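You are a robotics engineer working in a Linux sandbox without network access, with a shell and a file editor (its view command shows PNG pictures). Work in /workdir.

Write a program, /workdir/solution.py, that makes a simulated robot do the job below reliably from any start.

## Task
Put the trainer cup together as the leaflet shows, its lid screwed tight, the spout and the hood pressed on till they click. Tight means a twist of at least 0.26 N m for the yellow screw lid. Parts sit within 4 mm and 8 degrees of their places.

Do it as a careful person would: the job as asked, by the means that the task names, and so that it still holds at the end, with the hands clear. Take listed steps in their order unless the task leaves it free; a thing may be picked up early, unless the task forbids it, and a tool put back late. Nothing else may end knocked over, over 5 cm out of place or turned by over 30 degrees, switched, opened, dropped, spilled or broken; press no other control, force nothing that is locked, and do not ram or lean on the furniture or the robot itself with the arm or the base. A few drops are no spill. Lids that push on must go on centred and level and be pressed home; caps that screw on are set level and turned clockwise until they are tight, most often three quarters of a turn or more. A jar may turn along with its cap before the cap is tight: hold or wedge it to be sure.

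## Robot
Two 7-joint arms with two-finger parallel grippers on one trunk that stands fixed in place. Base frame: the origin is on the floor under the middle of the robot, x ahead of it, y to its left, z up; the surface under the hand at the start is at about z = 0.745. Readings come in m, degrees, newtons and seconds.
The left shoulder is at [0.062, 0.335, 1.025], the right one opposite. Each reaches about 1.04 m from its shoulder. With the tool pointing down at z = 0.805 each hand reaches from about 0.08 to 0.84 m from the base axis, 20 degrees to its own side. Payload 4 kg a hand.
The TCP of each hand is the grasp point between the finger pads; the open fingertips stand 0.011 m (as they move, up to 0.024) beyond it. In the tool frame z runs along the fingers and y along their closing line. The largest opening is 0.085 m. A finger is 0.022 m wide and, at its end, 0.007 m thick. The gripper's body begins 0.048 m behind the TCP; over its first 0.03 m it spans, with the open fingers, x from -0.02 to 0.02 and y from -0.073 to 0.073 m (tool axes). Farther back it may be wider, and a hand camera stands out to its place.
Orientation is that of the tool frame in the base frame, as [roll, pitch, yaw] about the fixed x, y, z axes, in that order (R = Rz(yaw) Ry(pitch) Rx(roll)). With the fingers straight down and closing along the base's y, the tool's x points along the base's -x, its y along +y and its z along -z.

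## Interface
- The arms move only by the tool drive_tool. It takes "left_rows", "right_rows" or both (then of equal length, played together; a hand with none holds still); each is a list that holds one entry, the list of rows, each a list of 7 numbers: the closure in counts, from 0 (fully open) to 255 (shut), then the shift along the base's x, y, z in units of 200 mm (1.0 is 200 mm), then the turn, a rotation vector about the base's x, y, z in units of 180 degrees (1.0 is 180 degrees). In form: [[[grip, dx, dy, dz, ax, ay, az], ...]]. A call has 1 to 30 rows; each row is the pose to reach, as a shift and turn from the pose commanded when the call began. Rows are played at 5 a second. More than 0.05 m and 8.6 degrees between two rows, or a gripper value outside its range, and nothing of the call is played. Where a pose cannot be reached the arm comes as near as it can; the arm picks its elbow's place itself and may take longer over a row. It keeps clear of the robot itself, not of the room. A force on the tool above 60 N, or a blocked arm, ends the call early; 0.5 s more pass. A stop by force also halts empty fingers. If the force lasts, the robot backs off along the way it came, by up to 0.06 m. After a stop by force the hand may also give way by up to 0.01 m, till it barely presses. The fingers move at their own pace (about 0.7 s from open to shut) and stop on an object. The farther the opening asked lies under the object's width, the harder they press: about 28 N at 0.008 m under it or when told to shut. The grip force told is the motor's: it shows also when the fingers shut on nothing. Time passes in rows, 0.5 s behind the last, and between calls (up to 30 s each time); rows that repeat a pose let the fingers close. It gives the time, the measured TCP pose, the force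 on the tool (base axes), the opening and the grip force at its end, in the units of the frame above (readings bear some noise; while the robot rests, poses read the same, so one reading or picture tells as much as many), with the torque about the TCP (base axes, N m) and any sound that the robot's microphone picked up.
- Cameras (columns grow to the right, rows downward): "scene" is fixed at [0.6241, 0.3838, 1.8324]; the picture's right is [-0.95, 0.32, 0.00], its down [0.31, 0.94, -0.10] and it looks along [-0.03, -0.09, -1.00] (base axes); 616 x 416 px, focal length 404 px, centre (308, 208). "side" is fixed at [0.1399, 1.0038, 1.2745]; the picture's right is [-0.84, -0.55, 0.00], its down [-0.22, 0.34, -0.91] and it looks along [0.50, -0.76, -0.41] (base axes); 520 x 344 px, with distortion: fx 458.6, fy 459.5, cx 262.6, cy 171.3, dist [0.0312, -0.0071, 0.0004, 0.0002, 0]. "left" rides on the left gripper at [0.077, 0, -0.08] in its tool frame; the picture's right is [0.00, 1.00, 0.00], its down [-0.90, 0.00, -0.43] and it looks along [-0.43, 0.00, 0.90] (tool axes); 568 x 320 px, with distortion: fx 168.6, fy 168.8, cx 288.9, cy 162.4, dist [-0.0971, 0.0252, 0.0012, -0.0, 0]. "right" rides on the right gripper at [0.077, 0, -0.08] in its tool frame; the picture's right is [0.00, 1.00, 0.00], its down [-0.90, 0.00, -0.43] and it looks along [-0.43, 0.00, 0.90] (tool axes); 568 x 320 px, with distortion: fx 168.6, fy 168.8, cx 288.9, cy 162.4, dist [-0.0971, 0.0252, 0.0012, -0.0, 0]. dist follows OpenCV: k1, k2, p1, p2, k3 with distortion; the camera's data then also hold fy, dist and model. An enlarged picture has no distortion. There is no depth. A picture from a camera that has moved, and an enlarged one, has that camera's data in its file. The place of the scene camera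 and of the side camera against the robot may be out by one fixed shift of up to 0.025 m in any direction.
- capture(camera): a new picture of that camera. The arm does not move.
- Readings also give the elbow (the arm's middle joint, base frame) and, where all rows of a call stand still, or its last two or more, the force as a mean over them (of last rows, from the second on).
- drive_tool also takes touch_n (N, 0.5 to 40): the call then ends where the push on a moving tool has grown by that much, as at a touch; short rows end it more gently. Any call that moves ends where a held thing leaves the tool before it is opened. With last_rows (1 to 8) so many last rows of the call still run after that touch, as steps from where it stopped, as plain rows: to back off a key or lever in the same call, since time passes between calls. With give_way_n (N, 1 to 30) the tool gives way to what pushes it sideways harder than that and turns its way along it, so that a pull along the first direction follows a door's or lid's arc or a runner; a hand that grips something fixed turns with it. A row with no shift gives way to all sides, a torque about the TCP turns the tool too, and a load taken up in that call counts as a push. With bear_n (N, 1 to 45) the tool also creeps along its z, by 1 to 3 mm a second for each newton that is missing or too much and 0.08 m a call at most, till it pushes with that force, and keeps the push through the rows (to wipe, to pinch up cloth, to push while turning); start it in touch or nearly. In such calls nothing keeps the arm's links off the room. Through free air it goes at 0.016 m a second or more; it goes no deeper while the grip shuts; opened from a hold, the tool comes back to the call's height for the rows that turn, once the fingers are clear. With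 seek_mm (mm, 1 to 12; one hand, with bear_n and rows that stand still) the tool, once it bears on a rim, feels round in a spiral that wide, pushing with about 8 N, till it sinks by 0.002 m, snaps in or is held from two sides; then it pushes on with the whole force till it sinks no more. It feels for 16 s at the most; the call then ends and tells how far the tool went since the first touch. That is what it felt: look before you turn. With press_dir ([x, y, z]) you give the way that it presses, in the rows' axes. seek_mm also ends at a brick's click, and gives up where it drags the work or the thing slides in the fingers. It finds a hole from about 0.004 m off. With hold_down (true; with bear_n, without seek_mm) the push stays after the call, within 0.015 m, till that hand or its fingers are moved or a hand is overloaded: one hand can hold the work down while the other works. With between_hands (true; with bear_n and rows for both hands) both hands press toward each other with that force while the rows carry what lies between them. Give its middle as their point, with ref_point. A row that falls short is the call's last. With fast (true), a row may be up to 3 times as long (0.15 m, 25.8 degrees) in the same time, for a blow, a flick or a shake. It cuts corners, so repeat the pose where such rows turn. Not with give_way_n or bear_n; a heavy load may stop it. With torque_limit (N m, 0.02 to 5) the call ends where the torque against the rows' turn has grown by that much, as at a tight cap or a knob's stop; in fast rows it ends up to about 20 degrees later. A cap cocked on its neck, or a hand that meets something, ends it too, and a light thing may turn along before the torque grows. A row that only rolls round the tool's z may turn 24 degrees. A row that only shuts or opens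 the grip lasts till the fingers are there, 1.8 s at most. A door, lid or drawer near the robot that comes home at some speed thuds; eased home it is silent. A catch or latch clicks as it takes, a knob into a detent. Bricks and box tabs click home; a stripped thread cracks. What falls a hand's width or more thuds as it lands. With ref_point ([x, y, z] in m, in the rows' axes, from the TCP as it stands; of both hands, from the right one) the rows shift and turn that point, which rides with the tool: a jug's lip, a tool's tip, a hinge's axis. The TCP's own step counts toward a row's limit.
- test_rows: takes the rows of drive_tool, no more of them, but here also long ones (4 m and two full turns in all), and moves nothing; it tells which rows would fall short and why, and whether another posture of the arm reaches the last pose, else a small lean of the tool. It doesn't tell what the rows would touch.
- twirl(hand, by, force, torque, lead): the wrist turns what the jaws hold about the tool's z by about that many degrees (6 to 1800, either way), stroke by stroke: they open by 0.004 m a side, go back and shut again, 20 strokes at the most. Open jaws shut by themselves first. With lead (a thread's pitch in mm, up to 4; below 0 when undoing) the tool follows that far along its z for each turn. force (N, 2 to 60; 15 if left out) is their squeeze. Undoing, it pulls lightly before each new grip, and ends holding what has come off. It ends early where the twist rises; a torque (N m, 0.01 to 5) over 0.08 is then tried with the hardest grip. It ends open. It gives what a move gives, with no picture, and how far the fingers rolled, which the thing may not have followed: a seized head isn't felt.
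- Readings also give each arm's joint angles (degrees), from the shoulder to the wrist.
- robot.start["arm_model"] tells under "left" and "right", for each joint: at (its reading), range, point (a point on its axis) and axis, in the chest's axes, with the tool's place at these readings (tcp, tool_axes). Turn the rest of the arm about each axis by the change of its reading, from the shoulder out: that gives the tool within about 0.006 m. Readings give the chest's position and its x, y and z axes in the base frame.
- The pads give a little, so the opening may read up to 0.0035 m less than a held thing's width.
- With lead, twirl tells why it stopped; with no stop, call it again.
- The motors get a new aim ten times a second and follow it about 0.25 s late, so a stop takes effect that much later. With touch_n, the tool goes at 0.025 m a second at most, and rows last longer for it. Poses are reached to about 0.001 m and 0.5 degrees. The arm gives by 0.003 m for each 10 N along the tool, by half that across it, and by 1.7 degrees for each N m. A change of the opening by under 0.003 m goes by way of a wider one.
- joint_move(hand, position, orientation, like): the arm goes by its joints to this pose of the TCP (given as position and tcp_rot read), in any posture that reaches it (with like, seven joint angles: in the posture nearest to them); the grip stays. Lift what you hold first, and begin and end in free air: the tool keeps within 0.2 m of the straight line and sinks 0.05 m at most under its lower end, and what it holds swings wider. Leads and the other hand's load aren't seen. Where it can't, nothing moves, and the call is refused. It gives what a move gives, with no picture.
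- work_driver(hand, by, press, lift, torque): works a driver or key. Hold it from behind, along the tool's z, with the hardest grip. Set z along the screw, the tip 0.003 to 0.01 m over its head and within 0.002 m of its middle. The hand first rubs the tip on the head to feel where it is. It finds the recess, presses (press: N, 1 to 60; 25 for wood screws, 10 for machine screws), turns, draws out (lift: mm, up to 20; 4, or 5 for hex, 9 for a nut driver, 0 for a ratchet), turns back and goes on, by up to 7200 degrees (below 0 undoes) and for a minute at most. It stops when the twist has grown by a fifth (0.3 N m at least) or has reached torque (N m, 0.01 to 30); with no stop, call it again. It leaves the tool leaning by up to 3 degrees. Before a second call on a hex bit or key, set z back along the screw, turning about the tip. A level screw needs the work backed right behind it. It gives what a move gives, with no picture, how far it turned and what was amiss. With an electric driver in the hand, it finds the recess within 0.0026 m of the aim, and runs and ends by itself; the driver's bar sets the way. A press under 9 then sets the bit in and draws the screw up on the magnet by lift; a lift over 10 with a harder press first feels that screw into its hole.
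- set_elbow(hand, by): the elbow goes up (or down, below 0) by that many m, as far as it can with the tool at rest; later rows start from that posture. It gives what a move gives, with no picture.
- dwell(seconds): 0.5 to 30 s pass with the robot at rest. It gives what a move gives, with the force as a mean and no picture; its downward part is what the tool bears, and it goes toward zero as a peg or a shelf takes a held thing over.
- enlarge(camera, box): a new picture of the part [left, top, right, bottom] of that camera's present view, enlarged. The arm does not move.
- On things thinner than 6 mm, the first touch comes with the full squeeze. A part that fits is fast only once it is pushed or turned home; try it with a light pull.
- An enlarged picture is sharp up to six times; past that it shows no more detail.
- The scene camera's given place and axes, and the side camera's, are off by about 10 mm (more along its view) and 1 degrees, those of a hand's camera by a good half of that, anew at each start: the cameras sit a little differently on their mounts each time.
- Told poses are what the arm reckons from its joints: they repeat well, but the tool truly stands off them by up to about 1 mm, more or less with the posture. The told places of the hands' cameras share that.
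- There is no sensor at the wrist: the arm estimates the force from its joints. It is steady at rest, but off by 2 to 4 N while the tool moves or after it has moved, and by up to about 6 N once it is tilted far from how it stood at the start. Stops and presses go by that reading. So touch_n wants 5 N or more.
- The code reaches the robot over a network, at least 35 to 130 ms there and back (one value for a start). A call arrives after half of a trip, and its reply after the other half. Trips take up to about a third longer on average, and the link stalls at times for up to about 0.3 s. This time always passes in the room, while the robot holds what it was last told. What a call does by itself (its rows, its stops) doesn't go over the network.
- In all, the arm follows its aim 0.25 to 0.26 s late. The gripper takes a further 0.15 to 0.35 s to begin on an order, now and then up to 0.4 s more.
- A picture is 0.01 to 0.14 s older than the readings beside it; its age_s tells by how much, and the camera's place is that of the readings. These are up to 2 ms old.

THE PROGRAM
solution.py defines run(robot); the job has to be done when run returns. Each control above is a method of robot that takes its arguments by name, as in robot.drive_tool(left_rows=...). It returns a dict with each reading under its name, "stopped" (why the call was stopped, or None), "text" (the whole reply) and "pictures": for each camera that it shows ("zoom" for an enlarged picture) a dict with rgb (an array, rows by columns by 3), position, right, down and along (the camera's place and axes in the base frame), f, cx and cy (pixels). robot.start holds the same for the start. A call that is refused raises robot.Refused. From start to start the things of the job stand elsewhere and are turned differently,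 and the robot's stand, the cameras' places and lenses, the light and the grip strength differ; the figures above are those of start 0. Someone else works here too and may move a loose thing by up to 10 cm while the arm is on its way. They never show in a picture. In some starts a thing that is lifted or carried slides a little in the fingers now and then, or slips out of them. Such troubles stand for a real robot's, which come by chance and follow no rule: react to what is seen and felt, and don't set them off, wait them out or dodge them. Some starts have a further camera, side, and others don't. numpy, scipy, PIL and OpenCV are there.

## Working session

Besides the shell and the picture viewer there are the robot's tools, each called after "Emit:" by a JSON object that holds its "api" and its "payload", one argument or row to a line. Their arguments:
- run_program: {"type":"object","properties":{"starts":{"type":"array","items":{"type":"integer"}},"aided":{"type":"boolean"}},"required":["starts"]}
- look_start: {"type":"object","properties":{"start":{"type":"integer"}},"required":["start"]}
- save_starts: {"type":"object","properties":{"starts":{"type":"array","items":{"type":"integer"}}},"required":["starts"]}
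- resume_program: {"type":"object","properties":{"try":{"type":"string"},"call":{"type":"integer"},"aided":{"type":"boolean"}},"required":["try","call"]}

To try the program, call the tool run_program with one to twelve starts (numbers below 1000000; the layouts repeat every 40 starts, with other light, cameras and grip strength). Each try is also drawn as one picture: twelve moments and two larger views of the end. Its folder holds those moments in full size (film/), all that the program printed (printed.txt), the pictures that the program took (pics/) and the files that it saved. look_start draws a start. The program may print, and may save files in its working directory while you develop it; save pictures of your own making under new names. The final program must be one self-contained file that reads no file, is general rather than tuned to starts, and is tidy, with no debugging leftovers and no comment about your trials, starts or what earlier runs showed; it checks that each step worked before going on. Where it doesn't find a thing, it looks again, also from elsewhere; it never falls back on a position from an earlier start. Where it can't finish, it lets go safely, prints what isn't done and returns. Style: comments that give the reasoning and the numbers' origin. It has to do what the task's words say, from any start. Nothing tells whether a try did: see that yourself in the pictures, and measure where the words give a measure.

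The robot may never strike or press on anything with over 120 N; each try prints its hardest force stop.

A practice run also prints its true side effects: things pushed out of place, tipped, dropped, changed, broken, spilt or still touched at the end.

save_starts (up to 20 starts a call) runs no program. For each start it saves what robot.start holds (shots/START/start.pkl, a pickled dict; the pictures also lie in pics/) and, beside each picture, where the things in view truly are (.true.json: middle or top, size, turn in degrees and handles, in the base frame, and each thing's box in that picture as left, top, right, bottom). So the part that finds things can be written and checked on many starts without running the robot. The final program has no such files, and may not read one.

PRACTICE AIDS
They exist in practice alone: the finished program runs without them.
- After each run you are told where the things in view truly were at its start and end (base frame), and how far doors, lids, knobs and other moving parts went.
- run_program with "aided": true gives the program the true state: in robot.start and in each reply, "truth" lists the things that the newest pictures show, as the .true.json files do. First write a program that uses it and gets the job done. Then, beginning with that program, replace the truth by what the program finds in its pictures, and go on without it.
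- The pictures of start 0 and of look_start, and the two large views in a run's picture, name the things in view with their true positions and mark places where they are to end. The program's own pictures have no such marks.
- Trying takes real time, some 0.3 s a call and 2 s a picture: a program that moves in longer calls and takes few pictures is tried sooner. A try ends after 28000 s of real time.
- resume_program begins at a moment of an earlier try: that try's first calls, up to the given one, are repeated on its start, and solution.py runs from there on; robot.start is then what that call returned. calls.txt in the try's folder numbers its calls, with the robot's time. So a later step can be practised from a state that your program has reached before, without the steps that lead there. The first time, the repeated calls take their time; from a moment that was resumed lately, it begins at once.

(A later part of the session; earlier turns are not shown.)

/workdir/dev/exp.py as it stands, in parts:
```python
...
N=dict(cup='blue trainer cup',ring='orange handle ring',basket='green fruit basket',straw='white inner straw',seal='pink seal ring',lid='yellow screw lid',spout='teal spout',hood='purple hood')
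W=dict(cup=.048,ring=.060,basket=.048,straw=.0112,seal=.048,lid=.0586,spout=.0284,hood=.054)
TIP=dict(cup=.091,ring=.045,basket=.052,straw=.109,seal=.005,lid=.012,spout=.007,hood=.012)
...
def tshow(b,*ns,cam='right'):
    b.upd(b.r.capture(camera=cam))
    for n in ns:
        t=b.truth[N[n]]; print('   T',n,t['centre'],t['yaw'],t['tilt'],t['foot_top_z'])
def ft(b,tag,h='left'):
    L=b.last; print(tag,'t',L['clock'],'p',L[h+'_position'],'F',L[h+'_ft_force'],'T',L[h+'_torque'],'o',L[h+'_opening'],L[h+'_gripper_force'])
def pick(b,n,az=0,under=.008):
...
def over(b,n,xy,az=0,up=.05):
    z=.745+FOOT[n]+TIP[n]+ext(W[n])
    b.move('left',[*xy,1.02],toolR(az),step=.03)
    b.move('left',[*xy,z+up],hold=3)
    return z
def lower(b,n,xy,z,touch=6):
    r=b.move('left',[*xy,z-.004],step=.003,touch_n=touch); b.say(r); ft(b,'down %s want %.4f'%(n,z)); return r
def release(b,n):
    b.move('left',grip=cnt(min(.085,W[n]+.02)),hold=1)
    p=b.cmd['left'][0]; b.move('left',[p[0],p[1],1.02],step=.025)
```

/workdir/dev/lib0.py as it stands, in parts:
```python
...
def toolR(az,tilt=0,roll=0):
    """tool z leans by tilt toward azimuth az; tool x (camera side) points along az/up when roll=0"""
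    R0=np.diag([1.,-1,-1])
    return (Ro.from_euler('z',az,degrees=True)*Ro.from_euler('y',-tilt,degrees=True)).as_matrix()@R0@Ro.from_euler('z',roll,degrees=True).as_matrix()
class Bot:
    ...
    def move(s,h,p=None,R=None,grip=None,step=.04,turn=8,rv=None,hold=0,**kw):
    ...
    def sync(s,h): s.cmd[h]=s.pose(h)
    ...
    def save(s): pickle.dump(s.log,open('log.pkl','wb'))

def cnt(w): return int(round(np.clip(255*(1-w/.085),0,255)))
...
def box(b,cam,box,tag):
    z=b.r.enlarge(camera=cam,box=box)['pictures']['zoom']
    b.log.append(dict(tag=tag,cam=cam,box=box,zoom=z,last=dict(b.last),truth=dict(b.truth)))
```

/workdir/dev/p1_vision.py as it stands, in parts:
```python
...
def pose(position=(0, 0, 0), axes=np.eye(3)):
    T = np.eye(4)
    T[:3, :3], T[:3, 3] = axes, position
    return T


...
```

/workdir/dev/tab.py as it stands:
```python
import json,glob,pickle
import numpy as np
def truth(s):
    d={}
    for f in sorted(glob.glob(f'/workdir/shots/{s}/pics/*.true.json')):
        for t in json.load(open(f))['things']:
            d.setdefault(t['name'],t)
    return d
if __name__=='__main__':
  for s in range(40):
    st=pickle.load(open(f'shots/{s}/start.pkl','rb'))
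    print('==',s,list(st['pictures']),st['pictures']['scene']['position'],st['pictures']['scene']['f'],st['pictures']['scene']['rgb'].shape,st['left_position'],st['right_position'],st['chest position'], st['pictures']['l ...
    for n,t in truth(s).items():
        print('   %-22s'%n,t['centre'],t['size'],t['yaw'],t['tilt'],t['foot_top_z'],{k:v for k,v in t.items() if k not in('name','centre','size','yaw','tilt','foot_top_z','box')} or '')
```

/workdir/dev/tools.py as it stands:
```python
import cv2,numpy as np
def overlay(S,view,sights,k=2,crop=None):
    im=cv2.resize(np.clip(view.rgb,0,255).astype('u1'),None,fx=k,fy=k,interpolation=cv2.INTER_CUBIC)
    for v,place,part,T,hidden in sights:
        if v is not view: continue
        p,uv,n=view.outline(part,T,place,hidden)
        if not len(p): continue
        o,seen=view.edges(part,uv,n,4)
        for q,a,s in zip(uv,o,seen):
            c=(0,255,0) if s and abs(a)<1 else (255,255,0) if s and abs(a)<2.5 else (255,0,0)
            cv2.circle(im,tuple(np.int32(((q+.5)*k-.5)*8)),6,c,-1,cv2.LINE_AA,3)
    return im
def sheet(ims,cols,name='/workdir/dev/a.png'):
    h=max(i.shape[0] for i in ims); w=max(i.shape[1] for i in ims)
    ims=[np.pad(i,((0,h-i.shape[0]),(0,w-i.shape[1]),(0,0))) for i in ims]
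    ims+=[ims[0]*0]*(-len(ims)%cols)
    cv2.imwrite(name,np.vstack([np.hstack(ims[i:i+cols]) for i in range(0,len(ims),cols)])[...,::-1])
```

View /workdir/dev/a.png

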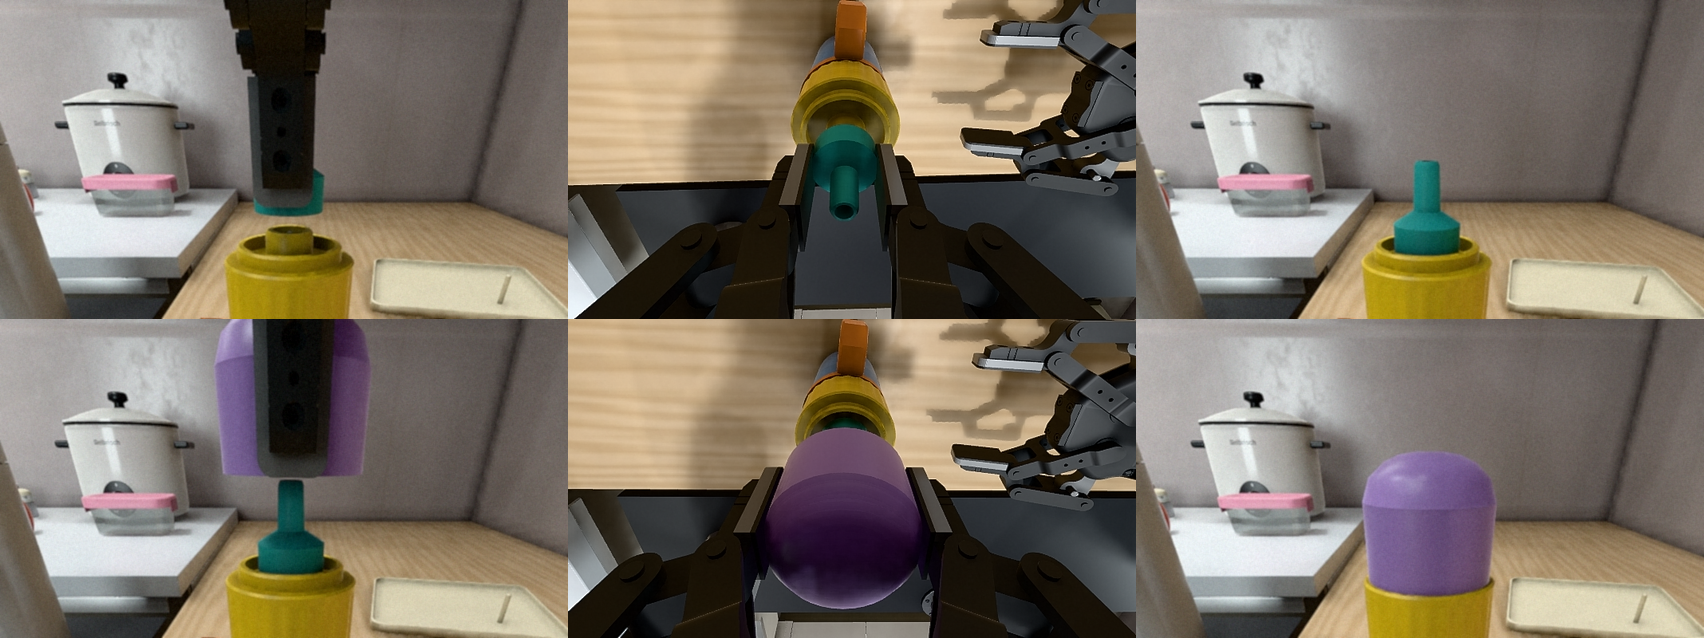

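```bash
cd /workdir
cat > solution.py <<'E'
import sys,time; sys.path.insert(0,'/workdir/dev')
from exp import *
def run(robot):
    t0=time.time()
    b=Bot(robot); b.grip['left']=255; b.grip['right']=255
    r=b.move('left',rv=[0,0,-8],turn=2,bear_n=8)
    b.move('left',grip=cnt(.075)); p=b.cmd['left'][0]; b.move('left',[p[0],p[1],1.0],hold=2); print(b.cmd['left'][0],b.pose('left')[0]); b.sync('left')
    b.move('right',grip=cnt(.068)); p,R=b.cmd['right']; b.move('right',p+[0,-.1,.02]); tshow(b,'cup','lid')
    xy=np.array(b.truth[N['cup']]['centre'][:2])
    W['spout']=.009; TIP['spout']=.020
    n='spout'
    pick(b,n,0,under=.009); z=over(b,n,xy,0,up=.02); tshow(b,'lid',n)
    d=np.array(b.truth[N['lid']]['centre'][:2])-b.truth[N[n]]['centre'][:2]; q=xy+d+[.0012,0]
    b.move('left',[*q,b.cmd['left'][0][2]],hold=2)
    box(b,'right',[230,20,340,110],n+' over'); box(b,'left',[220,130,360,260],n+' over')
    lower(b,n,q,z); tshow(b,'cup',n)
    for f in (8,12,16,20,30):
        r=b.move('left',hold=4,bear_n=f); ft(b,'bear %d'%f); print(r.get('heard'))
        if 'heard' in r['text']: break
    tshow(b,'cup',n)
    release(b,n); tshow(b,'cup',n); box(b,'right',[230,20,340,110],n+' on')
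    b.save()
    print('real',time.time()-t0)
E
```

```text
(no output)
```

Emit:
{"api": "resume_program", "payload": {
  "try": "012_start1",
  "call": 159,
  "aided": true
}}

```text
start 1: the program ran to its end; ended at 294 s after 32 calls; force stops 0; side effects: none; picture: runs/018_start1/film.png
truly, at the start (base frame, m): blue trainer cup middle [0.5, 0.177, 0.799], turned 129.0 degrees; orange handle ring middle [0.449, 0.526, 0.775], turned 132.0 degrees; green fruit basket middle [0.431, 0.314, 0.777], turned -128.0 degrees; white inner straw middle [0.579, 0.424, 0.813], turned 77.0 degrees; pink seal ring middle [0.43, 0.0, 0.753], turned 15.0 degrees; yellow screw lid middle [0.553, -0.116, 0.767], turned 50.0 degrees; teal spout middle [0.417, 0.15, 0.763], turned 75.0 degrees; purple hood middle [0.606, -0.03, 0.772], turned 90.0 degrees; white tray middle [0.561, 0.015, 0.751], turned -90.0 degrees; cream tray middle [0.545, 0.478, 0.764], turned -103.0 degrees
truly, at the end (base frame, m): blue trainer cup middle [0.322, 0.17, 0.799], turned -6.0 degrees; orange handle ring middle [0.322, 0.171, 0.809], turned 172.0 degrees; yellow screw lid middle [0.322, 0.17, 0.862], turned -116.0 degrees; teal spout middle [0.322, 0.17, 0.89], turned 71.0 degrees; purple hood middle [0.606, -0.03, 0.772], turned 90.0 degrees; white tray middle [0.561, 0.015, 0.751], turned -90.0 degrees
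[0.3212 0.1698 1.    ] [0.3195 0.1698 0.9968]
   T cup [0.32, 0.171, 0.799] -5.0 0 [0.745, 0.853]
   T lid [0.32, 0.171, 0.862] -115.0 0 [0.84, 0.884]
held spout t 272.4 p [0.4173, 0.1504, 0.7907] F [0.5, 0.0, 1.3] T [-0.03, 0.16, -0.05] o 0.0109 34.6
   T lid [0.32, 0.171, 0.862] -115.0 0 [0.84, 0.884]
   T spout [0.321, 0.172, 0.909] 74.0 1 [0.891, 0.927]
STOP stopped in row 9 (left hand): the force on the tool changed by as much as was asked; the commanded pose now lies on the row's line, as far along as the tool got
   >> stopped in row 9 (left hand): the force on the tool changed by as much as was asked; the commanded pose now lies on the row's line, as far along as the tool got ["left joints allow a turn about the tool's z of: [290.0, -150.0]", 'heard: snap', "stopped in row 9 (left hand): the force on the tool changed by as much as was asked; the commanded pose now lies on the row's line, as far along as the tool got"]
down spout want 0.9162 t 282.1 p [0.3203, 0.17, 0.9175] F [1.3, 1.1, 1.2] T [-0.07, 0.39, 0.01] o 0.0109 35.1
   T cup [0.32, 0.171, 0.799] -5.0 0 [0.745, 0.853]
   T spout [0.32, 0.171, 0.89] 74.0 0 [0.872, 0.908]
bear 8 t 283.7 p [0.3206, 0.1699, 0.9175] F [0.3, 2.0, 8.4] T [-0.05, 0.43, -0.04] o 0.0109 34.7
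None
bear 12 t 285.3 p [0.3211, 0.1702, 0.9174] F [-0.8, 1.9, 10.3] T [0.01, 0.41, -0.01] o 0.0109 34.8
None
bear 16 t 286.9 p [0.3215, 0.1699, 0.9174] F [-1.3, 2.6, 15.2] T [0.01, 0.38, 0.11] o 0.0109 34.8
None
bear 20 t 288.6 p [0.3214, 0.1701, 0.9173] F [-1.3, 2.8, 19.4] T [0.02, 0.38, 0.13] o 0.0109 34.0
None
bear 30 t 290.1 p [0.3222, 0.1696, 0.9164] F [-2.9, 3.7, 28.2] T [0.1, 0.29, 0.11] o 0.0109 35.2
None
   T cup [0.322, 0.171, 0.799] -6.0 1 [0.745, 0.853]
   T spout [0.323, 0.17, 0.89] 71.0 1 [0.872, 0.908]
   T cup [0.322, 0.17, 0.799] -6.0 0 [0.745, 0.853]
   T spout [0.322, 0.17, 0.89] 71.0 0 [0.872, 0.908]
real 63.43002223968506
```

```bash
cd /workdir
cat > dev/kin.py <<'E'
import pickle,numpy as np,sys
from scipy.spatial.transform import Rotation as Ro
from scipy.optimize import least_squares
sys.path.insert(0,'/workdir/dev')
from lib0 import toolR
st=pickle.load(open('/workdir/shots/0/start.pkl','rb')); M=st['arm_model']; C=np.array(st['chest position'])
def fk(h,q):
    m=M[h]; R=np.eye(3); t=np.zeros(3); pts=[]
    for a,p,q0,qi in zip(m['axis'],m['point'],m['at'],q):
        a=np.array(a)/np.linalg.norm(a); p=np.array(p); pts.append(R@p+t+C)
        Q=Ro.from_rotvec(a*(qi-q0),degrees=True).as_matrix(); t=R@(p-Q@p)+t; R=R@Q
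    return R@np.array(m['tcp'])+t+C, R@np.array(m['tool_axes']).T, pts
def ik(h,p,R,q0,w=0):
    lo,hi=np.array(M[h]['range']).T
    def f(q):
        P,Q,pts=fk(h,q); return np.r_[(P-p)*1000,Ro.from_matrix(Q@R.T).as_rotvec(degrees=True)*5,w*(1.5-pts[3][2])]
    r=least_squares(f,np.clip(q0,lo+4,hi-4),bounds=(lo+3,hi-3)); return r.x,np.abs(r.fun[:6]).max(),fk(h,r.x)[2][3]
if __name__=='__main__':
    np.set_printoptions(precision=2,suppress=True,linewidth=200)
    for x,y in ((.27,.17),(.27,.25),(.27,.32),(.34,.25),(.42,.25)):
        R=toolR(90,80)
        for back in (.1,0):
            p=np.array([x,y,.808])-R[:,2]*back
            q,e,el=ik('right',p,R,[-3,92,-52,122,47,-39,54],w=3); print(x,y,back,q.round(),round(e,2),el)
E
python3 dev/kin.py; python3 - <<'E'
import sys; sys.path.insert(0,'/workdir/dev')
from tab import truth
import numpy as np,collections
D=collections.defaultdict(list); G=[]
for s in range(40):
    T=truth(s); tx=T.get('white tray',{}).get('centre',[np.nan])[0]
    xs=[]
    for n,t in T.items():
        if 'tray' in n or 'leaflet' in n: continue
        c=t['centre']; D[n].append((np.hypot(c[0]-.062,c[1]-.335),c[0]-tx,c[1]))
for n,v in D.items(): v=np.array(v); print('%-22s'%n,len(v),np.nanmin(v,0).round(3),np.nanmedian(v,0).round(3),np.nanmax(v,0).round(3))
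E
```

```text
0.27 0.17 0.1 [ 26.  74.   1. 140.  64. -96.  30.] 0.0 [ 0.43 -0.16  1.14]
0.27 0.17 0 [ 44.  72.   1. 129.  46. -95.  15.] 0.0 [ 0.35 -0.06  1.15]
0.27 0.25 0.1 [ 41.  70.   1. 133.  49. -96.  16.] 0.0 [ 0.36 -0.08  1.17]
0.27 0.25 0 [ 53.  69.   1. 119.  37. -88.   4.] 0.0 [ 0.3  -0.02  1.17]
0.27 0.32 0.1 [ 50.  67.   1. 124.  40. -90.   7.] 0.0 [ 0.31 -0.03  1.19]
0.27 0.32 0 [ 59.  69.   1. 109.  31. -79.  -2.] 0.0 [0.26 0.01 1.18]
0.34 0.25 0.1 [ 33.  67.   1. 123.  57. -87.   8.] 0.0 [ 0.39 -0.12  1.19]
0.34 0.25 0 [ 45.  69.   1. 111.  45. -81.  -1.] 0.0 [ 0.34 -0.05  1.18]
0.42 0.25 0.1 [ 27.  66.   1. 111.  64. -80.  -3.] 0.0 [ 0.41 -0.16  1.19]
0.42 0.25 0 [ 38.  70.   1. 100.  54. -75. -10.] 0.0 [ 0.37 -0.09  1.17]
blue trainer cup       40 [ 0.379 -0.122  0.175] [0.548 0.002 0.272] [0.686 0.079 0.432]
orange handle ring     40 [ 0.359 -0.159  0.256] [ 0.495 -0.103  0.48 ] [0.764 0.072 0.682]
green fruit basket     40 [ 0.341 -0.179  0.236] [ 0.551 -0.031  0.516] [0.77  0.103 0.735]
white inner straw      40 [ 0.523 -0.01   0.384] [0.623 0.038 0.462] [0.704 0.06  0.583]
pink seal ring         40 [ 0.373 -0.156 -0.128] [ 0.584 -0.052  0.15 ] [0.835 0.13  0.34 ]
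yellow screw lid       40 [ 0.394 -0.16  -0.126] [ 0.571 -0.05   0.065] [0.748 0.074 0.401]
teal spout             40 [ 0.385 -0.152 -0.066] [ 0.539 -0.034  0.15 ] [0.841 0.14  0.389]
purple hood            40 [ 0.396 -0.148 -0.126] [0.643 0.025 0.07 ] [0.84  0.144 0.431]
```

```bash
cd /workdir; cp dev/p1_vision.py dev/old_vision.py; cat > dev/p1_vision.py <<'E'
"""Puts the trainer cup together as its leaflet shows.

The left hand stands the cup on a free patch of the table and brings it the handle ring, the
basket, the straw, the seal, the lid, the spout and the hood. The right hand's camera watches
from the side, and the right hand holds the cup while the lid is screwed on. All places come
from laying the parts' known outlines on the hand cameras' pictures.
"""
import cv2
import numpy as np
from scipy.spatial.transform import Rotation

MM = 0.001
TABLE = 0.745                       # height of the table top, from the robot's description
TRAY, RIM = 4 * MM, 12 * MM         # a tray's floor and rim, above the table
UP = np.array([0.0, 0.0, 1.0])


class Trouble(Exception):
    """A step that did not work."""


# ---------------------------------------------------------------- poses (4 x 4 matrices)

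def pose(position=(0, 0, 0), axes=np.eye(3)):
    T = np.eye(4)
    T[:3, :3], T[:3, 3] = axes, position
    return T


def turn(vector):
    """Rotation matrix of a rotation vector in degrees."""
    return cv2.Rodrigues(np.radians(np.asarray(vector, float)))[0]


def turn_vector(axes):
    return Rotation.from_matrix(axes).as_rotvec(degrees=True)


def moved(T, shift=(0, 0, 0), vector=(0, 0, 0), about=None):
    """T turned about a point (its origin, if none is given) and shifted, in the outer axes."""
    R, about = turn(vector), T[:3, 3] if about is None else about
    return pose(about + R @ (T[:3, 3] - about) + shift, R @ T[:3, :3])


def carry(T, points):
    return np.asarray(points) @ T[:3, :3].T + T[:3, 3]


def inverse(T):
    return pose(-T[:3, :3].T @ T[:3, 3], T[:3, :3].T)


def distance(a, b):
    """Between two places, as seen from above."""
    return float(np.hypot(a[0] - b[0], a[1] - b[1]))


def heading(vector):
    return np.degrees(np.arctan2(vector[1], vector[0]))


def wrap(angle, period=360):
    return (angle + period / 2) % period - period / 2


def lean(T):
    """Degrees between a thing's axis and the vertical."""
    return np.degrees(np.arccos(np.clip(T[2, 2], -1, 1)))


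def righting(T):
    """The rotation vector that stands a thing's axis upright by the shortest way."""
    axis = np.cross(T[:3, 2], UP)
    return axis / max(np.linalg.norm(axis), 1e-9) * lean(T)


def tool_axes(bearing, tilt=0.0):
    """Fingers down with the camera toward `bearing`, then swung out that way by `tilt`."""
    return turn([0, 0, bearing]) @ turn([0, -tilt, 0]) @ np.diag([1.0, -1.0, -1.0])


class Body:
    """Anything with a pose, in the base frame or in that of the body that carries it."""

    def __init__(self):
        self.pose, self.carrier, self.pivot = np.eye(4), None, np.zeros(3)

    def place(self):
        return self.pose if self.carrier is None else self.carrier.place() @ self.pose

    def position(self):
        return self.place()[:3, 3]

    def put(self, T, carrier=None):
        self.pose, self.carrier = T if carrier is None else inverse(carrier.place()) @ T, carrier


# ---------------------------------------------------------------- the parts

def circles(*profile):
    """Points on coaxial circles, each given as (radius, height) in mm."""
    a = np.linspace(0, 2 * np.pi, 60, endpoint=False)
    return np.vstack([np.c_[r * np.cos(a), r * np.sin(a), np.full_like(a, z)] for r, z in profile]) * MM


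def handles(*outline):
    """One stretch of both handles: an (x, z) outline in mm, 17 mm wide."""
    return [np.array([(side * x, y, z) for x, z in outline for y in (-8.5, 8.5)]) * MM for side in (1, -1)]


class Part(Body):
    """A part as convex pieces about its z axis, with its foot at z = 0.

    colour  a polygon round its colour (see View.chroma), or None if it has none
    grip    its width where it is held, and how high above its foot the fingertips end (mm)
    seat    the height of its foot above the table once it is in its place (mm)
    bore    the two ends of a hole that shows the background
    """

    def __init__(self, name, colour, pieces, grip, seat, bore=()):
        super().__init__()
        self.name, self.pieces, self.bore, self.seat = name, pieces, list(bore), seat * MM
        self.width, self.tips = np.array(grip) * MM
        self.points = np.vstack(pieces)
        self.height = self.points[:, 2].max()
        self.radius = np.hypot(*self.points[:, :2].T).max()
        self.pivot = UP * (self.tips + 4 * MM)
        self.known = False
        self.colour = None
        if colour:
            self.colour = cv2.fillPoly(np.zeros((800, 800), np.uint8), [np.int32(np.add(colour, 4) * 100)], 1)

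    def middle(self):
        return carry(self.place(), UP * self.height / 2)


# The shapes are measured on enlarged side pictures of the parts. The seats follow from them: the
# ring lies on the cup's shoulder, the basket's flange on its neck, the straw's collar on the
# basket's floor, the seal on the flange, the lid on the seal, the spout and the hood on the lid.
CUP = Part("cup", [(-.16, -.06), (-2.5, -.25), (-2.5, -1.5), (-.16, -1.5)],
           [circles((28.2, 0), (29, 1), (29, 84), (28, 85)), circles((24, 85), (24, 108))], (48.5, 91), 0)
RING = Part("handle ring", [(.32, .13), (.38, .4), (.45, .75), (.47, 3), (1.3, 3), (1.3, .3)],
            [circles((30, 48.5), (30, 55.5)), *handles((29, 48.5), (29, 56), (50, 56), (60, 46), (47, 48.5)),
             *handles((52, 43), (60, 46), (60, 9), (52, 11)), *handles((60, 9), (52, 0), (45, 0), (45, 7), (52, 11))],
            (60, 46), 36.3, [circles((25.3, 48.5)), circles((25.3, 55.5))])
BASKET = Part("fruit basket", [(-.06, .25), (-1.8, .6), (-1.8, 3), (-.06, 3)],
              [circles((17.5, 0), (19, 1.5), (19, 54.3)), circles((24, 54.3), (24, 62.3), (23.3, 63))], (48, 54), 53.7)
STRAW = Part("straw", None, [circles((5.6, 0), (5.6, 129)), circles((12, 48), (12, 52))], (11.2, 112), 8)
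SEAL = Part("seal ring", [(.2, .03), (.24, -.17), (1.3, -.65), (1.3, .1), (.5, .1)],
            [circles((15.3, 0), (16.3, 1), (16.3, 5.8)), circles((24, 5.8), (24, 12))], (48, 5), 111,
            [circles((13, 0)), circles((13, 12))])
LID = Part("screw lid", [(-.02, .5), (.15, .5), (.24, .95), (.29, 1.35), (.38, 1.6), (.38, 3.5), (-.02, 3.5)],
           [circles((29.3, 0), (29.3, 31.3), (28.6, 32)), circles((23.7, 32), (23.7, 38)), circles((10.4, 38), (10.4, 44))],
           (58.6, 15), 95)
SPOUT = Part("spout", [(-.3, -.04), (-3, -.15), (-3, .4), (-.3, .15)],
             [circles((14.2, 0), (14.2, 14), (5.6, 19)), circles((5.6, 19), (5.3, 36))], (11, 20.5), 127)
HOOD = Part("hood", [(.0, -.15), (.2, -.15), (1.1, -.6), (1.1, -1.5), (.0, -1.5)],
            [circles((27, 0), (27, 31), (24.5, 39), (17, 44.5), (1, 46))], (54, 15), 127)
PARTS = [CUP, RING, BASKET, STRAW, SEAL, LID, SPOUT, HOOD]      # in the leaflet's order
WOOD = np.array([0.18, 0.27])       # the table's colour, where white is (0, 0)


# ---------------------------------------------------------------- pictures

def sample(image, uv):
    uv = np.asarray(uv, np.float32)
    return cv2.remap(image, uv[..., 0], uv[..., 1], cv2.INTER_LINEAR, borderMode=cv2.BORDER_REPLICATE)


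def grown(mask, pixels):
    disc = cv2.getStructuringElement(cv2.MORPH_ELLIPSE, (2 * pixels + 1,) * 2)
    return cv2.dilate(np.uint8(mask), disc) > 0


def hull(uv):
    """Indices of the convex hull's corners, its sides and their outward normals."""
    corners = cv2.convexHull(uv.astype(np.float32), returnPoints=False)[:, 0]
    sides = np.roll(uv[corners], -1, 0) - uv[corners]
    normals = sides[:, ::-1] * (1, -1) / np.maximum(np.hypot(*sides.T), 1e-9)[:, None]
    return corners, sides, normals


def outside_by(uv, region):
    """Pixels by which points lie outside the convex hull of `region`; below 0 inside it."""
    corners, _, normals = hull(region)
    return (uv @ normals.T - (region[corners] * normals).sum(1)).max(1)


def level_grid(low, high, step, height):
    """Points of a level plane, x along the rows and y down the columns."""
    x, y = np.meshgrid(np.arange(low[0], high[0], step), np.arange(low[1], high[1], step))
    return np.dstack([x, y, np.full_like(x, height)])


def camera_pose(picture):
    axes = np.column_stack([picture[key] for key in ("right", "down", "along")])
    return pose(picture["position"], Rotation.from_matrix(axes).as_matrix())


class Camera(Body):
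    """A hand camera's errors: its true pose in the frame of the told one, and its colour cast."""

    def __init__(self):
        super().__init__()
        self.cast = np.zeros(2)

    def balance(self, views):
        """Takes the cast from the table, which is most of what is warm in colour."""
        colours = np.vstack([view.chroma()[::3, ::3].reshape(-1, 2) for view in views])
        self.cast = self.cast + np.median(colours[(colours > 0.08).all(1)], 0) - WOOD
        for view in views:
            view.masks.clear()


class View:
    """One enlarged, and so undistorted, picture. `fingers` are blocks that may hide things."""

    def __init__(self, picture, camera, fingers):
        self.camera, self.fingers, self.told = camera, fingers, camera_pose(picture)
        self.f, self.centre = picture["f"], np.array([picture["cx"], picture["cy"]]) - 0.5
        self.rgb = cv2.GaussianBlur(picture["rgb"].astype(np.float32), (0, 0), 0.9)
        self.size = np.array(self.rgb.shape[1::-1])
        self.masks = {}

    def local(self, points):
        return carry(inverse(self.told @ self.camera.pose), points)

    def project(self, points):
        local = self.local(points)
        return local[..., :2] / np.maximum(local[..., 2:], 0.01) * self.f + self.centre

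    def point_at(self, uv, height):
        """Where a pixel's ray meets the level plane at that height."""
        place = self.told @ self.camera.pose
        ray = place[:3, :3] @ np.append((np.asarray(uv) - self.centre) / self.f, 1)
        return place[:3, 3] + ray * (height - place[2, 3]) / min(ray[2], -1e-3)

    def shows(self, uv, border=0):
        return ((uv >= border) & (uv <= self.size - 1 - border)).all(-1)

    def at(self, image, points):
        """An image's values at a grid of points in the room; 0 beyond the picture."""
        uv = self.project(points)
        return sample(np.float32(image), uv) * self.shows(uv)

    def chroma(self):
        """log(R/G) and log(G/B): a colour that shade and exposure hardly change."""
        light = np.log(self.rgb + 8)
        return (light[..., :2] - light[..., 1:] - self.camera.cast).astype(np.float32)

    def mask(self, part):
        """1 where the picture has the part's colour."""
        if part not in self.masks:
            a, b = np.moveaxis(np.clip((self.chroma() + 4) * 100, 0, 799).astype(int), -1, 0)
            self.masks[part] = np.float32(part.colour[b, a] & (self.rgb.max(-1) > 28))
        return self.masks[part]

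    def wood(self):
        a, b = np.moveaxis(cv2.blur(self.chroma(), (3, 3)) - WOOD, -1, 0)
        return (a > -0.08) & (a < 0.2) & (b > -0.14) & (b < 0.35)

    def silhouette(self, part, T):
        def filled(points):
            uv = np.int32(np.clip(self.project(carry(T, points)), -2e4, 2e4) * 8)
            return cv2.fillConvexPoly(np.zeros(self.size[::-1], np.uint8), cv2.convexHull(uv), 1, shift=3) > 0
        first, *others = [filled(piece) for piece in part.pieces]
        solid = np.any([first, *others], 0)
        if part.bore:
            solid &= ~(filled(part.bore[0]) & filled(part.bore[1]))
        return solid | np.any(others, 0) if part is RING else solid

    def outline(self, part):
        """Points of the part's visible outline (in its own frame), their pixels and outward normals."""
        T = part.place()
        flat = [self.project(carry(T, piece)) for piece in part.pieces + part.bore]
        solid, bore = flat[:len(part.pieces)], flat[len(part.pieces):]
        found = []
        for i, (piece, uv) in enumerate(zip(part.pieces + part.bore, flat)):
            corners, sides, normals = hull(uv)
            ends = np.cumsum(np.hypot(*sides.T))
            along = np.linspace(0, ends[-1], int(np.clip(ends[-1] / 4, 12, 150)), endpoint=False)
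            k = np.searchsorted(ends, along, "right")
            share = (1 - (ends[k] - along) / np.hypot(*sides[k].T))[:, None]
            points = piece[corners[k]] * (1 - share) + piece[np.roll(corners, -1)[k]] * share
            pixels, normals = self.project(carry(T, points)), normals[k]
            keep = self.shows(pixels, 3)
            if i < len(solid):
                covers = solid[:i] + solid[i + 1:]
            else:
                normals, covers = -normals, solid[1:] if part is RING else []
                keep &= outside_by(pixels, bore[len(flat) - 1 - i]) < 0
            for region in covers:
                keep &= outside_by(pixels + normals, region) > 0.3
            found.append((points[keep], pixels[keep], normals[keep]))
        points, pixels, normals = (np.vstack(column) for column in zip(*found))
        depth, keep = self.local(carry(T, points))[:, 2], np.ones(len(points), bool)
        others = [carry(p.place(), piece) for p in PARTS if p.known and p is not part for piece in p.pieces]
        for block in self.fingers + others:
            nearest = self.local(block)[:, 2].min()
            if nearest > 0.01 and len(points):
                keep &= (depth < nearest) | (outside_by(pixels, self.project(block)) > 3)
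        return points[keep], pixels[keep], normals[keep]

    def edges(self, part, pixels, normals, reach):
        """How far along each normal the part's true edge lies, and whether there is one.

        The colour picks the right edge; the steepest change of light then places it, which
        blur and the colour limits do not bias.
        """
        if not len(pixels):
            return np.zeros(0), np.zeros(0, bool)
        steps = np.arange(-reach - 3, reach + 4)
        at = pixels[:, None] + normals[:, None] * steps[:, None]
        light = sample(self.rgb, at)
        slope = np.linalg.norm(light[:, 2:] - light[:, :-2], axis=-1)
        score = slope[:, 2:-2] / (1 + (steps[3:-3] / reach) ** 2)
        score = score * (slope[:, 2:-2] >= np.maximum(slope[:, 1:-3], slope[:, 3:-1]))
        if part.colour is not None:
            own = sample(self.mask(part), at)
            score = score * np.clip(np.maximum(own[:, :-6], own[:, 1:-5]) - own[:, 6:], 0, 1)
        best = score.argmax(1)
        rows = np.arange(len(best))
        before, peak, after = (slope[rows, best + k] for k in (1, 2, 3))
        fraction = 0.5 * (after - before) / np.maximum(2 * peak - before - after, 1e-3)
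        return best - reach + np.clip(fraction, -1, 1), score[rows, best] > 3


def spread(shift=0.0, turns=0.0):
    """How far a pose may be off: along (mm) and about (degrees) its carrier's three axes."""
    return np.r_[np.broadcast_to(shift, 3) * MM, np.broadcast_to(turns, 3)]


def fit(sightings, unknown, reaches=(8, 4, 2, 1)):
    """Moves the bodies in `unknown` (body: spread) till the outlines lie on the pictures' edges.

    A sighting is a view and a part. Edges are sought within each of `reaches` (mm) in turn.
    Returns, for each sighting, the share of its outline that fits.
    """
    starts = {body: body.pose for body in unknown}
    scales = np.concatenate(list(unknown.values()))
    free = np.flatnonzero(scales)

    def apply(x):
        change = np.zeros(len(scales))
        change[free] = x * scales[free]
        for (body, start), step in zip(starts.items(), change.reshape(-1, 6)):
            body.pose = moved(start, step[:3], step[3:], carry(start, body.pivot))

    def misses(x):
        apply(x)
        return [((view.project(carry(part.place(), points)) * normals).sum(1) - goal) / sigma
                for (view, part), (points, normals, goal, sigma) in zip(sightings, matches)]

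    x = np.zeros(len(free))
    for reach in reaches:
        matches, counts, worth, scale = [], [], [], []
        for view, part in sightings:
            pixel = max(view.local(part.middle())[2], 0.03) / view.f
            points, pixels, normals = view.outline(part)
            offset, seen = view.edges(part, pixels, normals, int(max(3, reach * MM / pixel)))
            sigma = np.hypot(0.5, 0.15 * MM / pixel)    # an edge is good to half a pixel, a shape to 0.15 mm
            matches.append((points[seen], normals[seen], ((pixels * normals).sum(1) + offset)[seen], sigma))
            counts.append(len(points))
            worth += [30 / max(len(points), 30)] * seen.sum()   # neighbours err alike: 30 count at most
            scale += [max(1.5, 0.25 * reach * MM / pixel / sigma)] * seen.sum()
        miss = np.concatenate(misses(x))
        J = np.column_stack([np.concatenate(misses(x + step)) - miss for step in np.eye(len(x)) * 1e-3]) / 1e-3
        step = np.zeros(len(x))
        for loosen in (4, 3, 2, 1.5, 1, 1):             # stray edges lose their say bit by bit
            weight = np.array(worth) / (1 + ((miss + J @ step) / (np.array(scale) * loosen)) ** 2) ** 2
            step = -np.linalg.solve(J.T @ (J * weight[:, None]) + np.eye(len(x)), J.T @ (weight * miss) + x)
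        x = x + step
        apply(x)
    return [np.sum(np.abs(miss) < 2.5) / max(count, 15) for miss, count in zip(misses(x), counts)]

E
cat > dev/p2_find.py <<'E'

# ---------------------------------------------------------------- finding loose parts

def table_spread(part):
    """A loose part stands on the table or a tray; the seal and the ring may lean on a rim."""
    tilt = {SEAL: 8, RING: 2}.get(part, 0.2)
    return spread((15, 15, 3), (tilt, tilt, 15 if part is RING else 0))


def candidates(view, part):
    """Poses that would explain a patch of the part's colour, each with its overlap (0 to 1)."""
    mask = view.mask(part) > 0
    count, labels = cv2.connectedComponents(np.uint8(grown(mask, 2)))
    labels *= mask
    found = []
    for label in np.flatnonzero(np.bincount(labels.ravel(), minlength=count)[1:] > 25) + 1:
        patch = labels == label
        centre = np.argwhere(patch).mean(0)[::-1]
        spot = view.point_at(centre, TABLE + part.height / 2)
        best = (0, None)
        for yaw in range(0, 180, 12) if part is RING else [0]:
            T = pose([*spot[:2], TABLE + TRAY / 2], turn([0, 0, yaw]))
            for _ in range(2):
                shape = view.silhouette(part, T)
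                if not 0.3 < patch.sum() / max(shape.sum(), 1) < 2:
                    break
                T = moved(T, spot - view.point_at(np.argwhere(shape).mean(0)[::-1], spot[2]))
            else:
                shape = view.silhouette(part, T)
                best = max(best, ((shape & patch).sum() / (shape | patch).sum(), T), key=lambda c: c[0])
                continue
            break
        if best[0] > 0.35:
            found.append(best)
    return found


def straw_candidates(views):
    """The straw has no colour, but its bore is a dark dot that all views see at the same place."""
    grid = level_grid((0.25, -0.3), (0.95, 0.9), 1.5 * MM, TABLE + TRAY + STRAW.height)
    dots, seen = [], []
    for view in views:
        light = view.at(np.log(view.rgb.min(-1) + 8), grid)
        dots.append(cv2.GaussianBlur(light, (0, 0), 2.8) - cv2.GaussianBlur(light, (0, 0), 1.0))
        seen.append(view.shows(view.project(grid), 8))
    score = (np.sqrt(np.clip(dots, 0, 0.15)) * seen).sum(0) / np.maximum(np.sum(seen, 0), min(2, len(views)))
    peaks = np.argwhere(score == cv2.dilate(score, np.ones((15, 15))))
    peaks = peaks[np.argsort(-score[tuple(peaks.T)])[:12]]
    return [pose([*grid[row, column, :2], TABLE + TRAY]) for row, column in peaks]


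def in_sight(views, part):
    return [(view, part) for view in views if view.shows(view.project(part.middle()), 5)]


def locate(part, views, near=None):
    """Finds a loose part in the views, within 15 cm of `near` if that is given.

    The leaflet's drawings have the parts' colours too, but neither their outlines nor, taken
    to stand on the table, the same place in different views.
    """
    if part is STRAW:
        guesses = straw_candidates(views)
    else:
        guesses = [T for view in views for _, T in sorted(candidates(view, part), key=lambda c: -c[0])[:3]]
    best = (0, part.pose, part.carrier)
    for T in guesses:
        part.put(T)
        sightings = in_sight(views, part)
        if sightings and (near is None or distance(T[:3, 3], near) < 0.15):
            shares = fit(sightings, {part: table_spread(part)}, (4, 2, 1) if part is STRAW else (8, 4, 2))
            if max(shares) > 0.5 and np.mean(shares) > best[0]:
                best = (np.mean(shares), part.pose, None)
    _, part.pose, part.carrier = best
    part.known |= best[0] > 0
    return best[0] > 0

E
cat > dev/t_find.py <<'E'
import sys,glob,pickle,time; sys.path.insert(0,'/workdir/dev')
import numpy as np
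from tools import sheet
import types
def load(*files):
    S=types.ModuleType('S'); exec(''.join(open('/workdir/dev/'+f).read() for f in files),S.__dict__); return S
N={'cup':'blue trainer cup','handle ring':'orange handle ring','fruit basket':'green fruit basket','straw':'white inner straw','seal ring':'pink seal ring','screw lid':'yellow screw lid','spout':'teal spout','hood':'purple hood'}
np.set_printoptions(precision=1,suppress=True,linewidth=200)
if __name__=='__main__':
  for f in sorted(glob.glob('/workdir/runs/008_start*/log.pkl')):
    S=load('p1_vision.py','p2_find.py'); L=pickle.load(open(f,'rb')); t0=time.time()
    cam=S.Camera(); views=[S.View(e['zoom'],cam,[]) for e in L if e['tag'].startswith('survey')]; cam.balance(views)
    tr=L[0]['truth']
    ok=[p for p in S.PARTS if p is not S.STRAW and S.locate(p,views)]
    sights=[s for p in ok for s in S.in_sight(views,p)]
    sh=S.fit(sights,{cam:S.spread(4,.5),**{p:S.table_spread(p) for p in ok}})
    t1=time.time(); S.locate(S.STRAW,views)
    out=[]
    for p in S.PARTS:
        t=tr.get(N[p.name])
        if t is None: out.append('?'); continue
        out.append('%s'%((p.middle()-t['centre'])*1000).round().astype(int) if p.known else 'MISSING '+p.name)
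    print(f[-15:-8],'%.1f %.1f'%(t1-t0,time.time()-t1),cam.pose[:3,3]*1000,S.turn_vector(cam.pose[:3,:3]),' '.join(out).replace('  ',' '),'minshare %.2f'%min(sh))
E
python3 dev/t_find.py
```

```text
start41 1.1 0.4 [ 3.1 -0.6 -8.5] [ 0.8 -0.5 -0.6] [0 0 2] [-1 2 5] [1 1 0] [-88 -30  2] [-3 -2 4] [ 2 -2 3] [-1 1 1] [ 2 -1 5] minshare 0.00
start42 1.3 0.4 [ 2.8 -5.6 -3.1] [-0.5 -0.6  0.5] [ 2 -2 -2] [ 3 1 -2] [ 5 0 -2] [-293 225  -1] [ 3 -2 -2] [ 3 0 -5] [ 0 -4 -2] [ 1 -4 -1] minshare 0.10
start43 1.3 0.3 [-5.3  1.6  0.2] [0.7 0.2 0.2] [1 3 7] [1 3 9] [ 1 3 12] MISSING straw [ 2 -2 7] [ 3 -1 6] [1 0 6] [3 1 7] minshare 0.00
start44 1.3 0.3 [ 3.  -0.  -5.6] [ 0.4 -0.2  0.1] [ 3 -1 -8] [ 3 -1 -7] [ 3 1 -5] [-310 258  3] [ 3 -1 -7] [ 3 -5 -10] [ 3 -2 -8] [ 2 -1 -8] minshare 0.68
start45 1.5 0.4 [-0.7  0.2 -9.4] [ 0.9 -0.2  0.3] [ 2 -1 -5] [ 1 -1 -4] [ 4 2 -3] [ -54 -258  -2] [ 0 -3 -1] [ 1 -5 -7] [ 2 -2 -5] [ 2 -4 -3] minshare 0.47
start47 1.2 0.3 [-4.2 -6.7 -4.5] [-0.5  0.2 -0.5] [ 6 -1 -3] [ 4 2 -3] [ 5 1 -2] [-285 357  0] [ 4 -4 -4] [ 5 -2 -2] [ 5 -3 -2] [ 6 -3 -3] minshare 0.39
start48 1.2 0.3 [ 3.3 -7.3 -6. ] [-0.3 -0.2 -0.2] [4 0 8] [2 2 8] [4 3 8] [-296 243  4] [ 5 -1 7] [3 0 6] [4 0 7] [ 5 -3 8] minshare 0.33
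start51 1.3 0.3 [ 2.3 -5.4 -5.2] [ 0.1 -0.4  0.3] [ 4 1 13] [ 3 5 14] [ 4 4 15] [-251 -429  0] [ 2 -1 18] [ 4 0 13] [ 3 -2 13] [ 4 -1 15] minshare 0.52
start53 1.0 0.4 [ 7.2  3.2 -1.1] [ 0.1  0.1 -0.3] [ 2 3 -9] [ 2 4 -4] [ 2  2 -10] [ 171 -154  2] [ -1 -5 -12] [ 3 -3 -12] [ 5 3 -7] [ 3 -6 -13] minshare 0.08
start60 1.2 0.3 [-0.6 -2.7  0.3] [-0.1  0.6 -0.3] [4 1 7] [3 3 7] [4 4 8] [-204 -475  3] [ 3 -1 7] [4 2 6] [ 3 -1 5] [ 3 -2 6] minshare 0.06
start61 1.3 0.4 [ 4.8  1.  -1. ] [ 0.4 -0.  -0.3] [ 5 -3 0] [7 1 2] [ 3 0 -1] [ 40 -109  -1] [ 3 -1 4] [ 2 -4 -1] [ 1 -3 -1] [ 4 -3 -1] minshare 0.51
start67 1.2 0.3 [ 0.4 -1.   3. ] [-0.1  0.8 -0.4] [7 3 3] [6 5 5] [5 3 2] [-309 228  1] [ 7 -2 2] [5 2 2] [7 1 1] [ 8 -1 0] minshare 0.60
```

```bash
cd /workdir; cat > dev/t_straw.py <<'E'
from t_find import *
import cv2
ims=[]
for f in sorted(glob.glob('/workdir/runs/008_start*/log.pkl')):
    S=load('p1_vision.py','p2_find.py'); L=pickle.load(open(f,'rb'))
    cam=S.Camera(); views=[S.View(e['zoom'],cam,[]) for e in L if e['tag'].startswith('survey')]
    c=np.array(L[0]['truth']['white inner straw']['centre'])
    for v,e in zip(views[:2],L):
        u=v.project(c); im=cv2.getRectSubPix(e['zoom']['rgb'],(100,100),tuple(map(float,u))); ims.append(cv2.resize(im,None,fx=2.2,fy=2.2,interpolation=cv2.INTER_CUBIC))
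print(v.f,v.size)
sheet(ims,6)
E
cd dev; python3 t_straw.py
```

```text
193.2 [568 319]
```

View /workdir/dev/a.png

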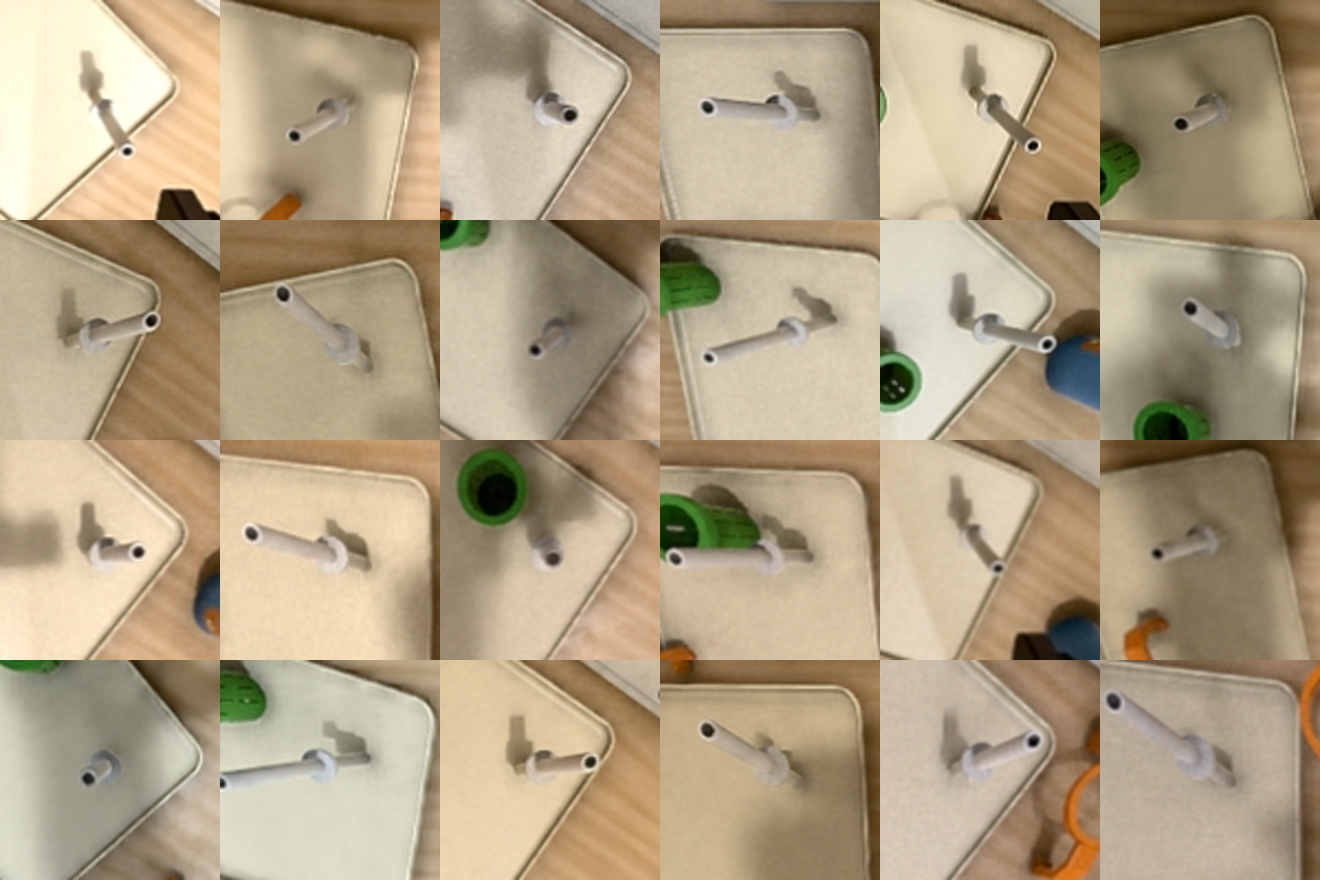

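```bash
cd /workdir/dev; python3 - <<'E'
s=open('p2_find.py').read()
a=s.index('def straw_candidates'); b=s.index('def in_sight')
s=s[:a]+'''def straw_candidates(views):
    """The straw has no colour, but all views see its bore at one place: a dark dot in a light ring."""
    grid = level_grid((0.25, -0.3), (0.95, 0.9), 1.5 * MM, TABLE + TRAY + STRAW.height)
    dots, seen = [], []
    for view in views:
        light = np.log(view.rgb.min(-1) + 8)
        ring = np.min([view.at(light, grid + step) for step in circles((4.8, 0))[::8]], 0)
        dots.append(cv2.dilate(np.clip(ring - view.at(light, grid), 0, 0.5), np.ones((5, 5))))
        seen.append(view.shows(view.project(grid), 8))
    score = (np.sqrt(dots) * seen).sum(0) / np.maximum(np.sum(seen, 0), min(2, len(views)))
    score, found = cv2.blur(score, (5, 5)), []
    for _ in range(5):
        row, column = np.unravel_index(score.argmax(), score.shape)
        found.append(pose([*grid[row, column, :2], TABLE + TRAY]))
        cv2.circle(score, (int(column), int(row)), 8, 0, -1)
    return found


'''+s[b:]
open('p2_find.py','w').write(s)
s=open('t_find.py').read()
s=s.replace("    sights=[","    for p in ok: p.pose[2,3]=S.TABLE+.002\n    sights=[").replace("cam:S.spread(4,.5)","cam:S.spread(5,.5)")
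open('t_find.py','w').write(s)
E
python3 t_find.py
```

```text
start41 1.0 0.9 [ 4.  -1.4 -6.4] [ 0.8 -0.6 -0.6] [0 0 0] [-1 2 3] [ 1 1 -2] [1 3 3] [-3 -2 1] [ 2 -3 0] [0 1 1] [ 2 -2 1] minshare 0.00
start42 1.2 0.8 [ 2.6 -5.  -6.3] [-0.5 -0.6  0.4] [ 2 -2 1] [3 2 2] [5 1 1] [5 1 2] [ 4 -2 1] [ 3 0 -1] [ 1 -5 1] [ 1 -4 1] minshare 0.10
start43 1.2 0.8 [-5.4 -0.5  6.6] [0.7 0.2 0.2] [2 3 0] [1 3 2] [1 3 5] [2 4 3] [ 3 -2 1] [ 3 -1 0] [2 0 1] [3 1 1] minshare 0.00
start44 1.3 0.8 [  3.4   2.2 -13.3] [ 0.4 -0.1  0.2] [ 3 -2 0] [ 3 -1 1] [4 0 2] [ 4 -2 4] [ 3 -2 1] [ 2 -6 -2] [ 3 -3 0] [ 2 -2 0] minshare 0.62
start45 1.3 0.8 [ -0.7   1.3 -13.6] [ 0.9 -0.2  0.3] [ 2 -2 0] [ 1 -1 0] [4 3 1] [4 1 4] [ 0 -3 3] [ 1 -5 -2] [ 2 -2 -1] [ 2 -4 1] minshare 0.47
start47 1.2 0.8 [-4.5 -6.4 -7.8] [-0.5  0.1 -0.6] [6 0 0] [4 2 1] [5 1 1] [7 0 1] [ 5 -4 -2] [ 5 -2 1] [ 5 -3 0] [ 7 -2 0] minshare 0.39
start48 1.2 0.8 [ 3.3 -9.6 -0.4] [-0.4 -0.3 -0.3] [4 1 1] [2 2 2] [4 3 3] [4 1 4] [5 0 0] [4 0 0] [5 0 1] [ 5 -3 1] minshare 0.33
start51 1.1 0.8 [ 1.8 -9.4  6.3] [ 0.1 -0.4  0.2] [5 2 1] [3 5 2] [4 4 2] [3 6 2] [ 3 -1 5] [4 1 0] [ 3 -2 1] [ 5 -1 2] minshare 0.48
start53 0.9 0.8 [ 7.9  4.2 -8.8] [-0.1  0.1 -0.1] [ 2 2 -1] [2 3 3] [ 3 1 -1] [3 3 3] [-2 -5 4] [ 2 -3 -3] [5 1 1] [ 3 -5 -2] minshare 0.12
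start60 1.1 0.8 [-0.3 -4.5  5.6] [-0.1  0.7 -0.1] [4 0 1] [3 2 1] [5 4 1] [4 4 1] [ 2 -2 1] [4 2 0] [ 3 -2 0] [ 3 -3 1] minshare 0.06
start61 1.2 0.8 [ 5.1  1.1 -1.5] [ 0.4 -0.1 -0.2] [ 5 -3 0] [7 1 3] [3 0 0] [ 6 -1 2] [ 3 -1 4] [ 2 -4 -1] [ 1 -3 0] [ 4 -4 0] minshare 0.51
start67 1.1 0.7 [ 0.6 -1.4  4. ] [-0.1  0.8 -0.3] [7 3 1] [6 5 3] [5 3 1] [5 5 4] [ 7 -2 2] [5 2 1] [7 1 0] [ 7 -1 -1] minshare 0.60
```

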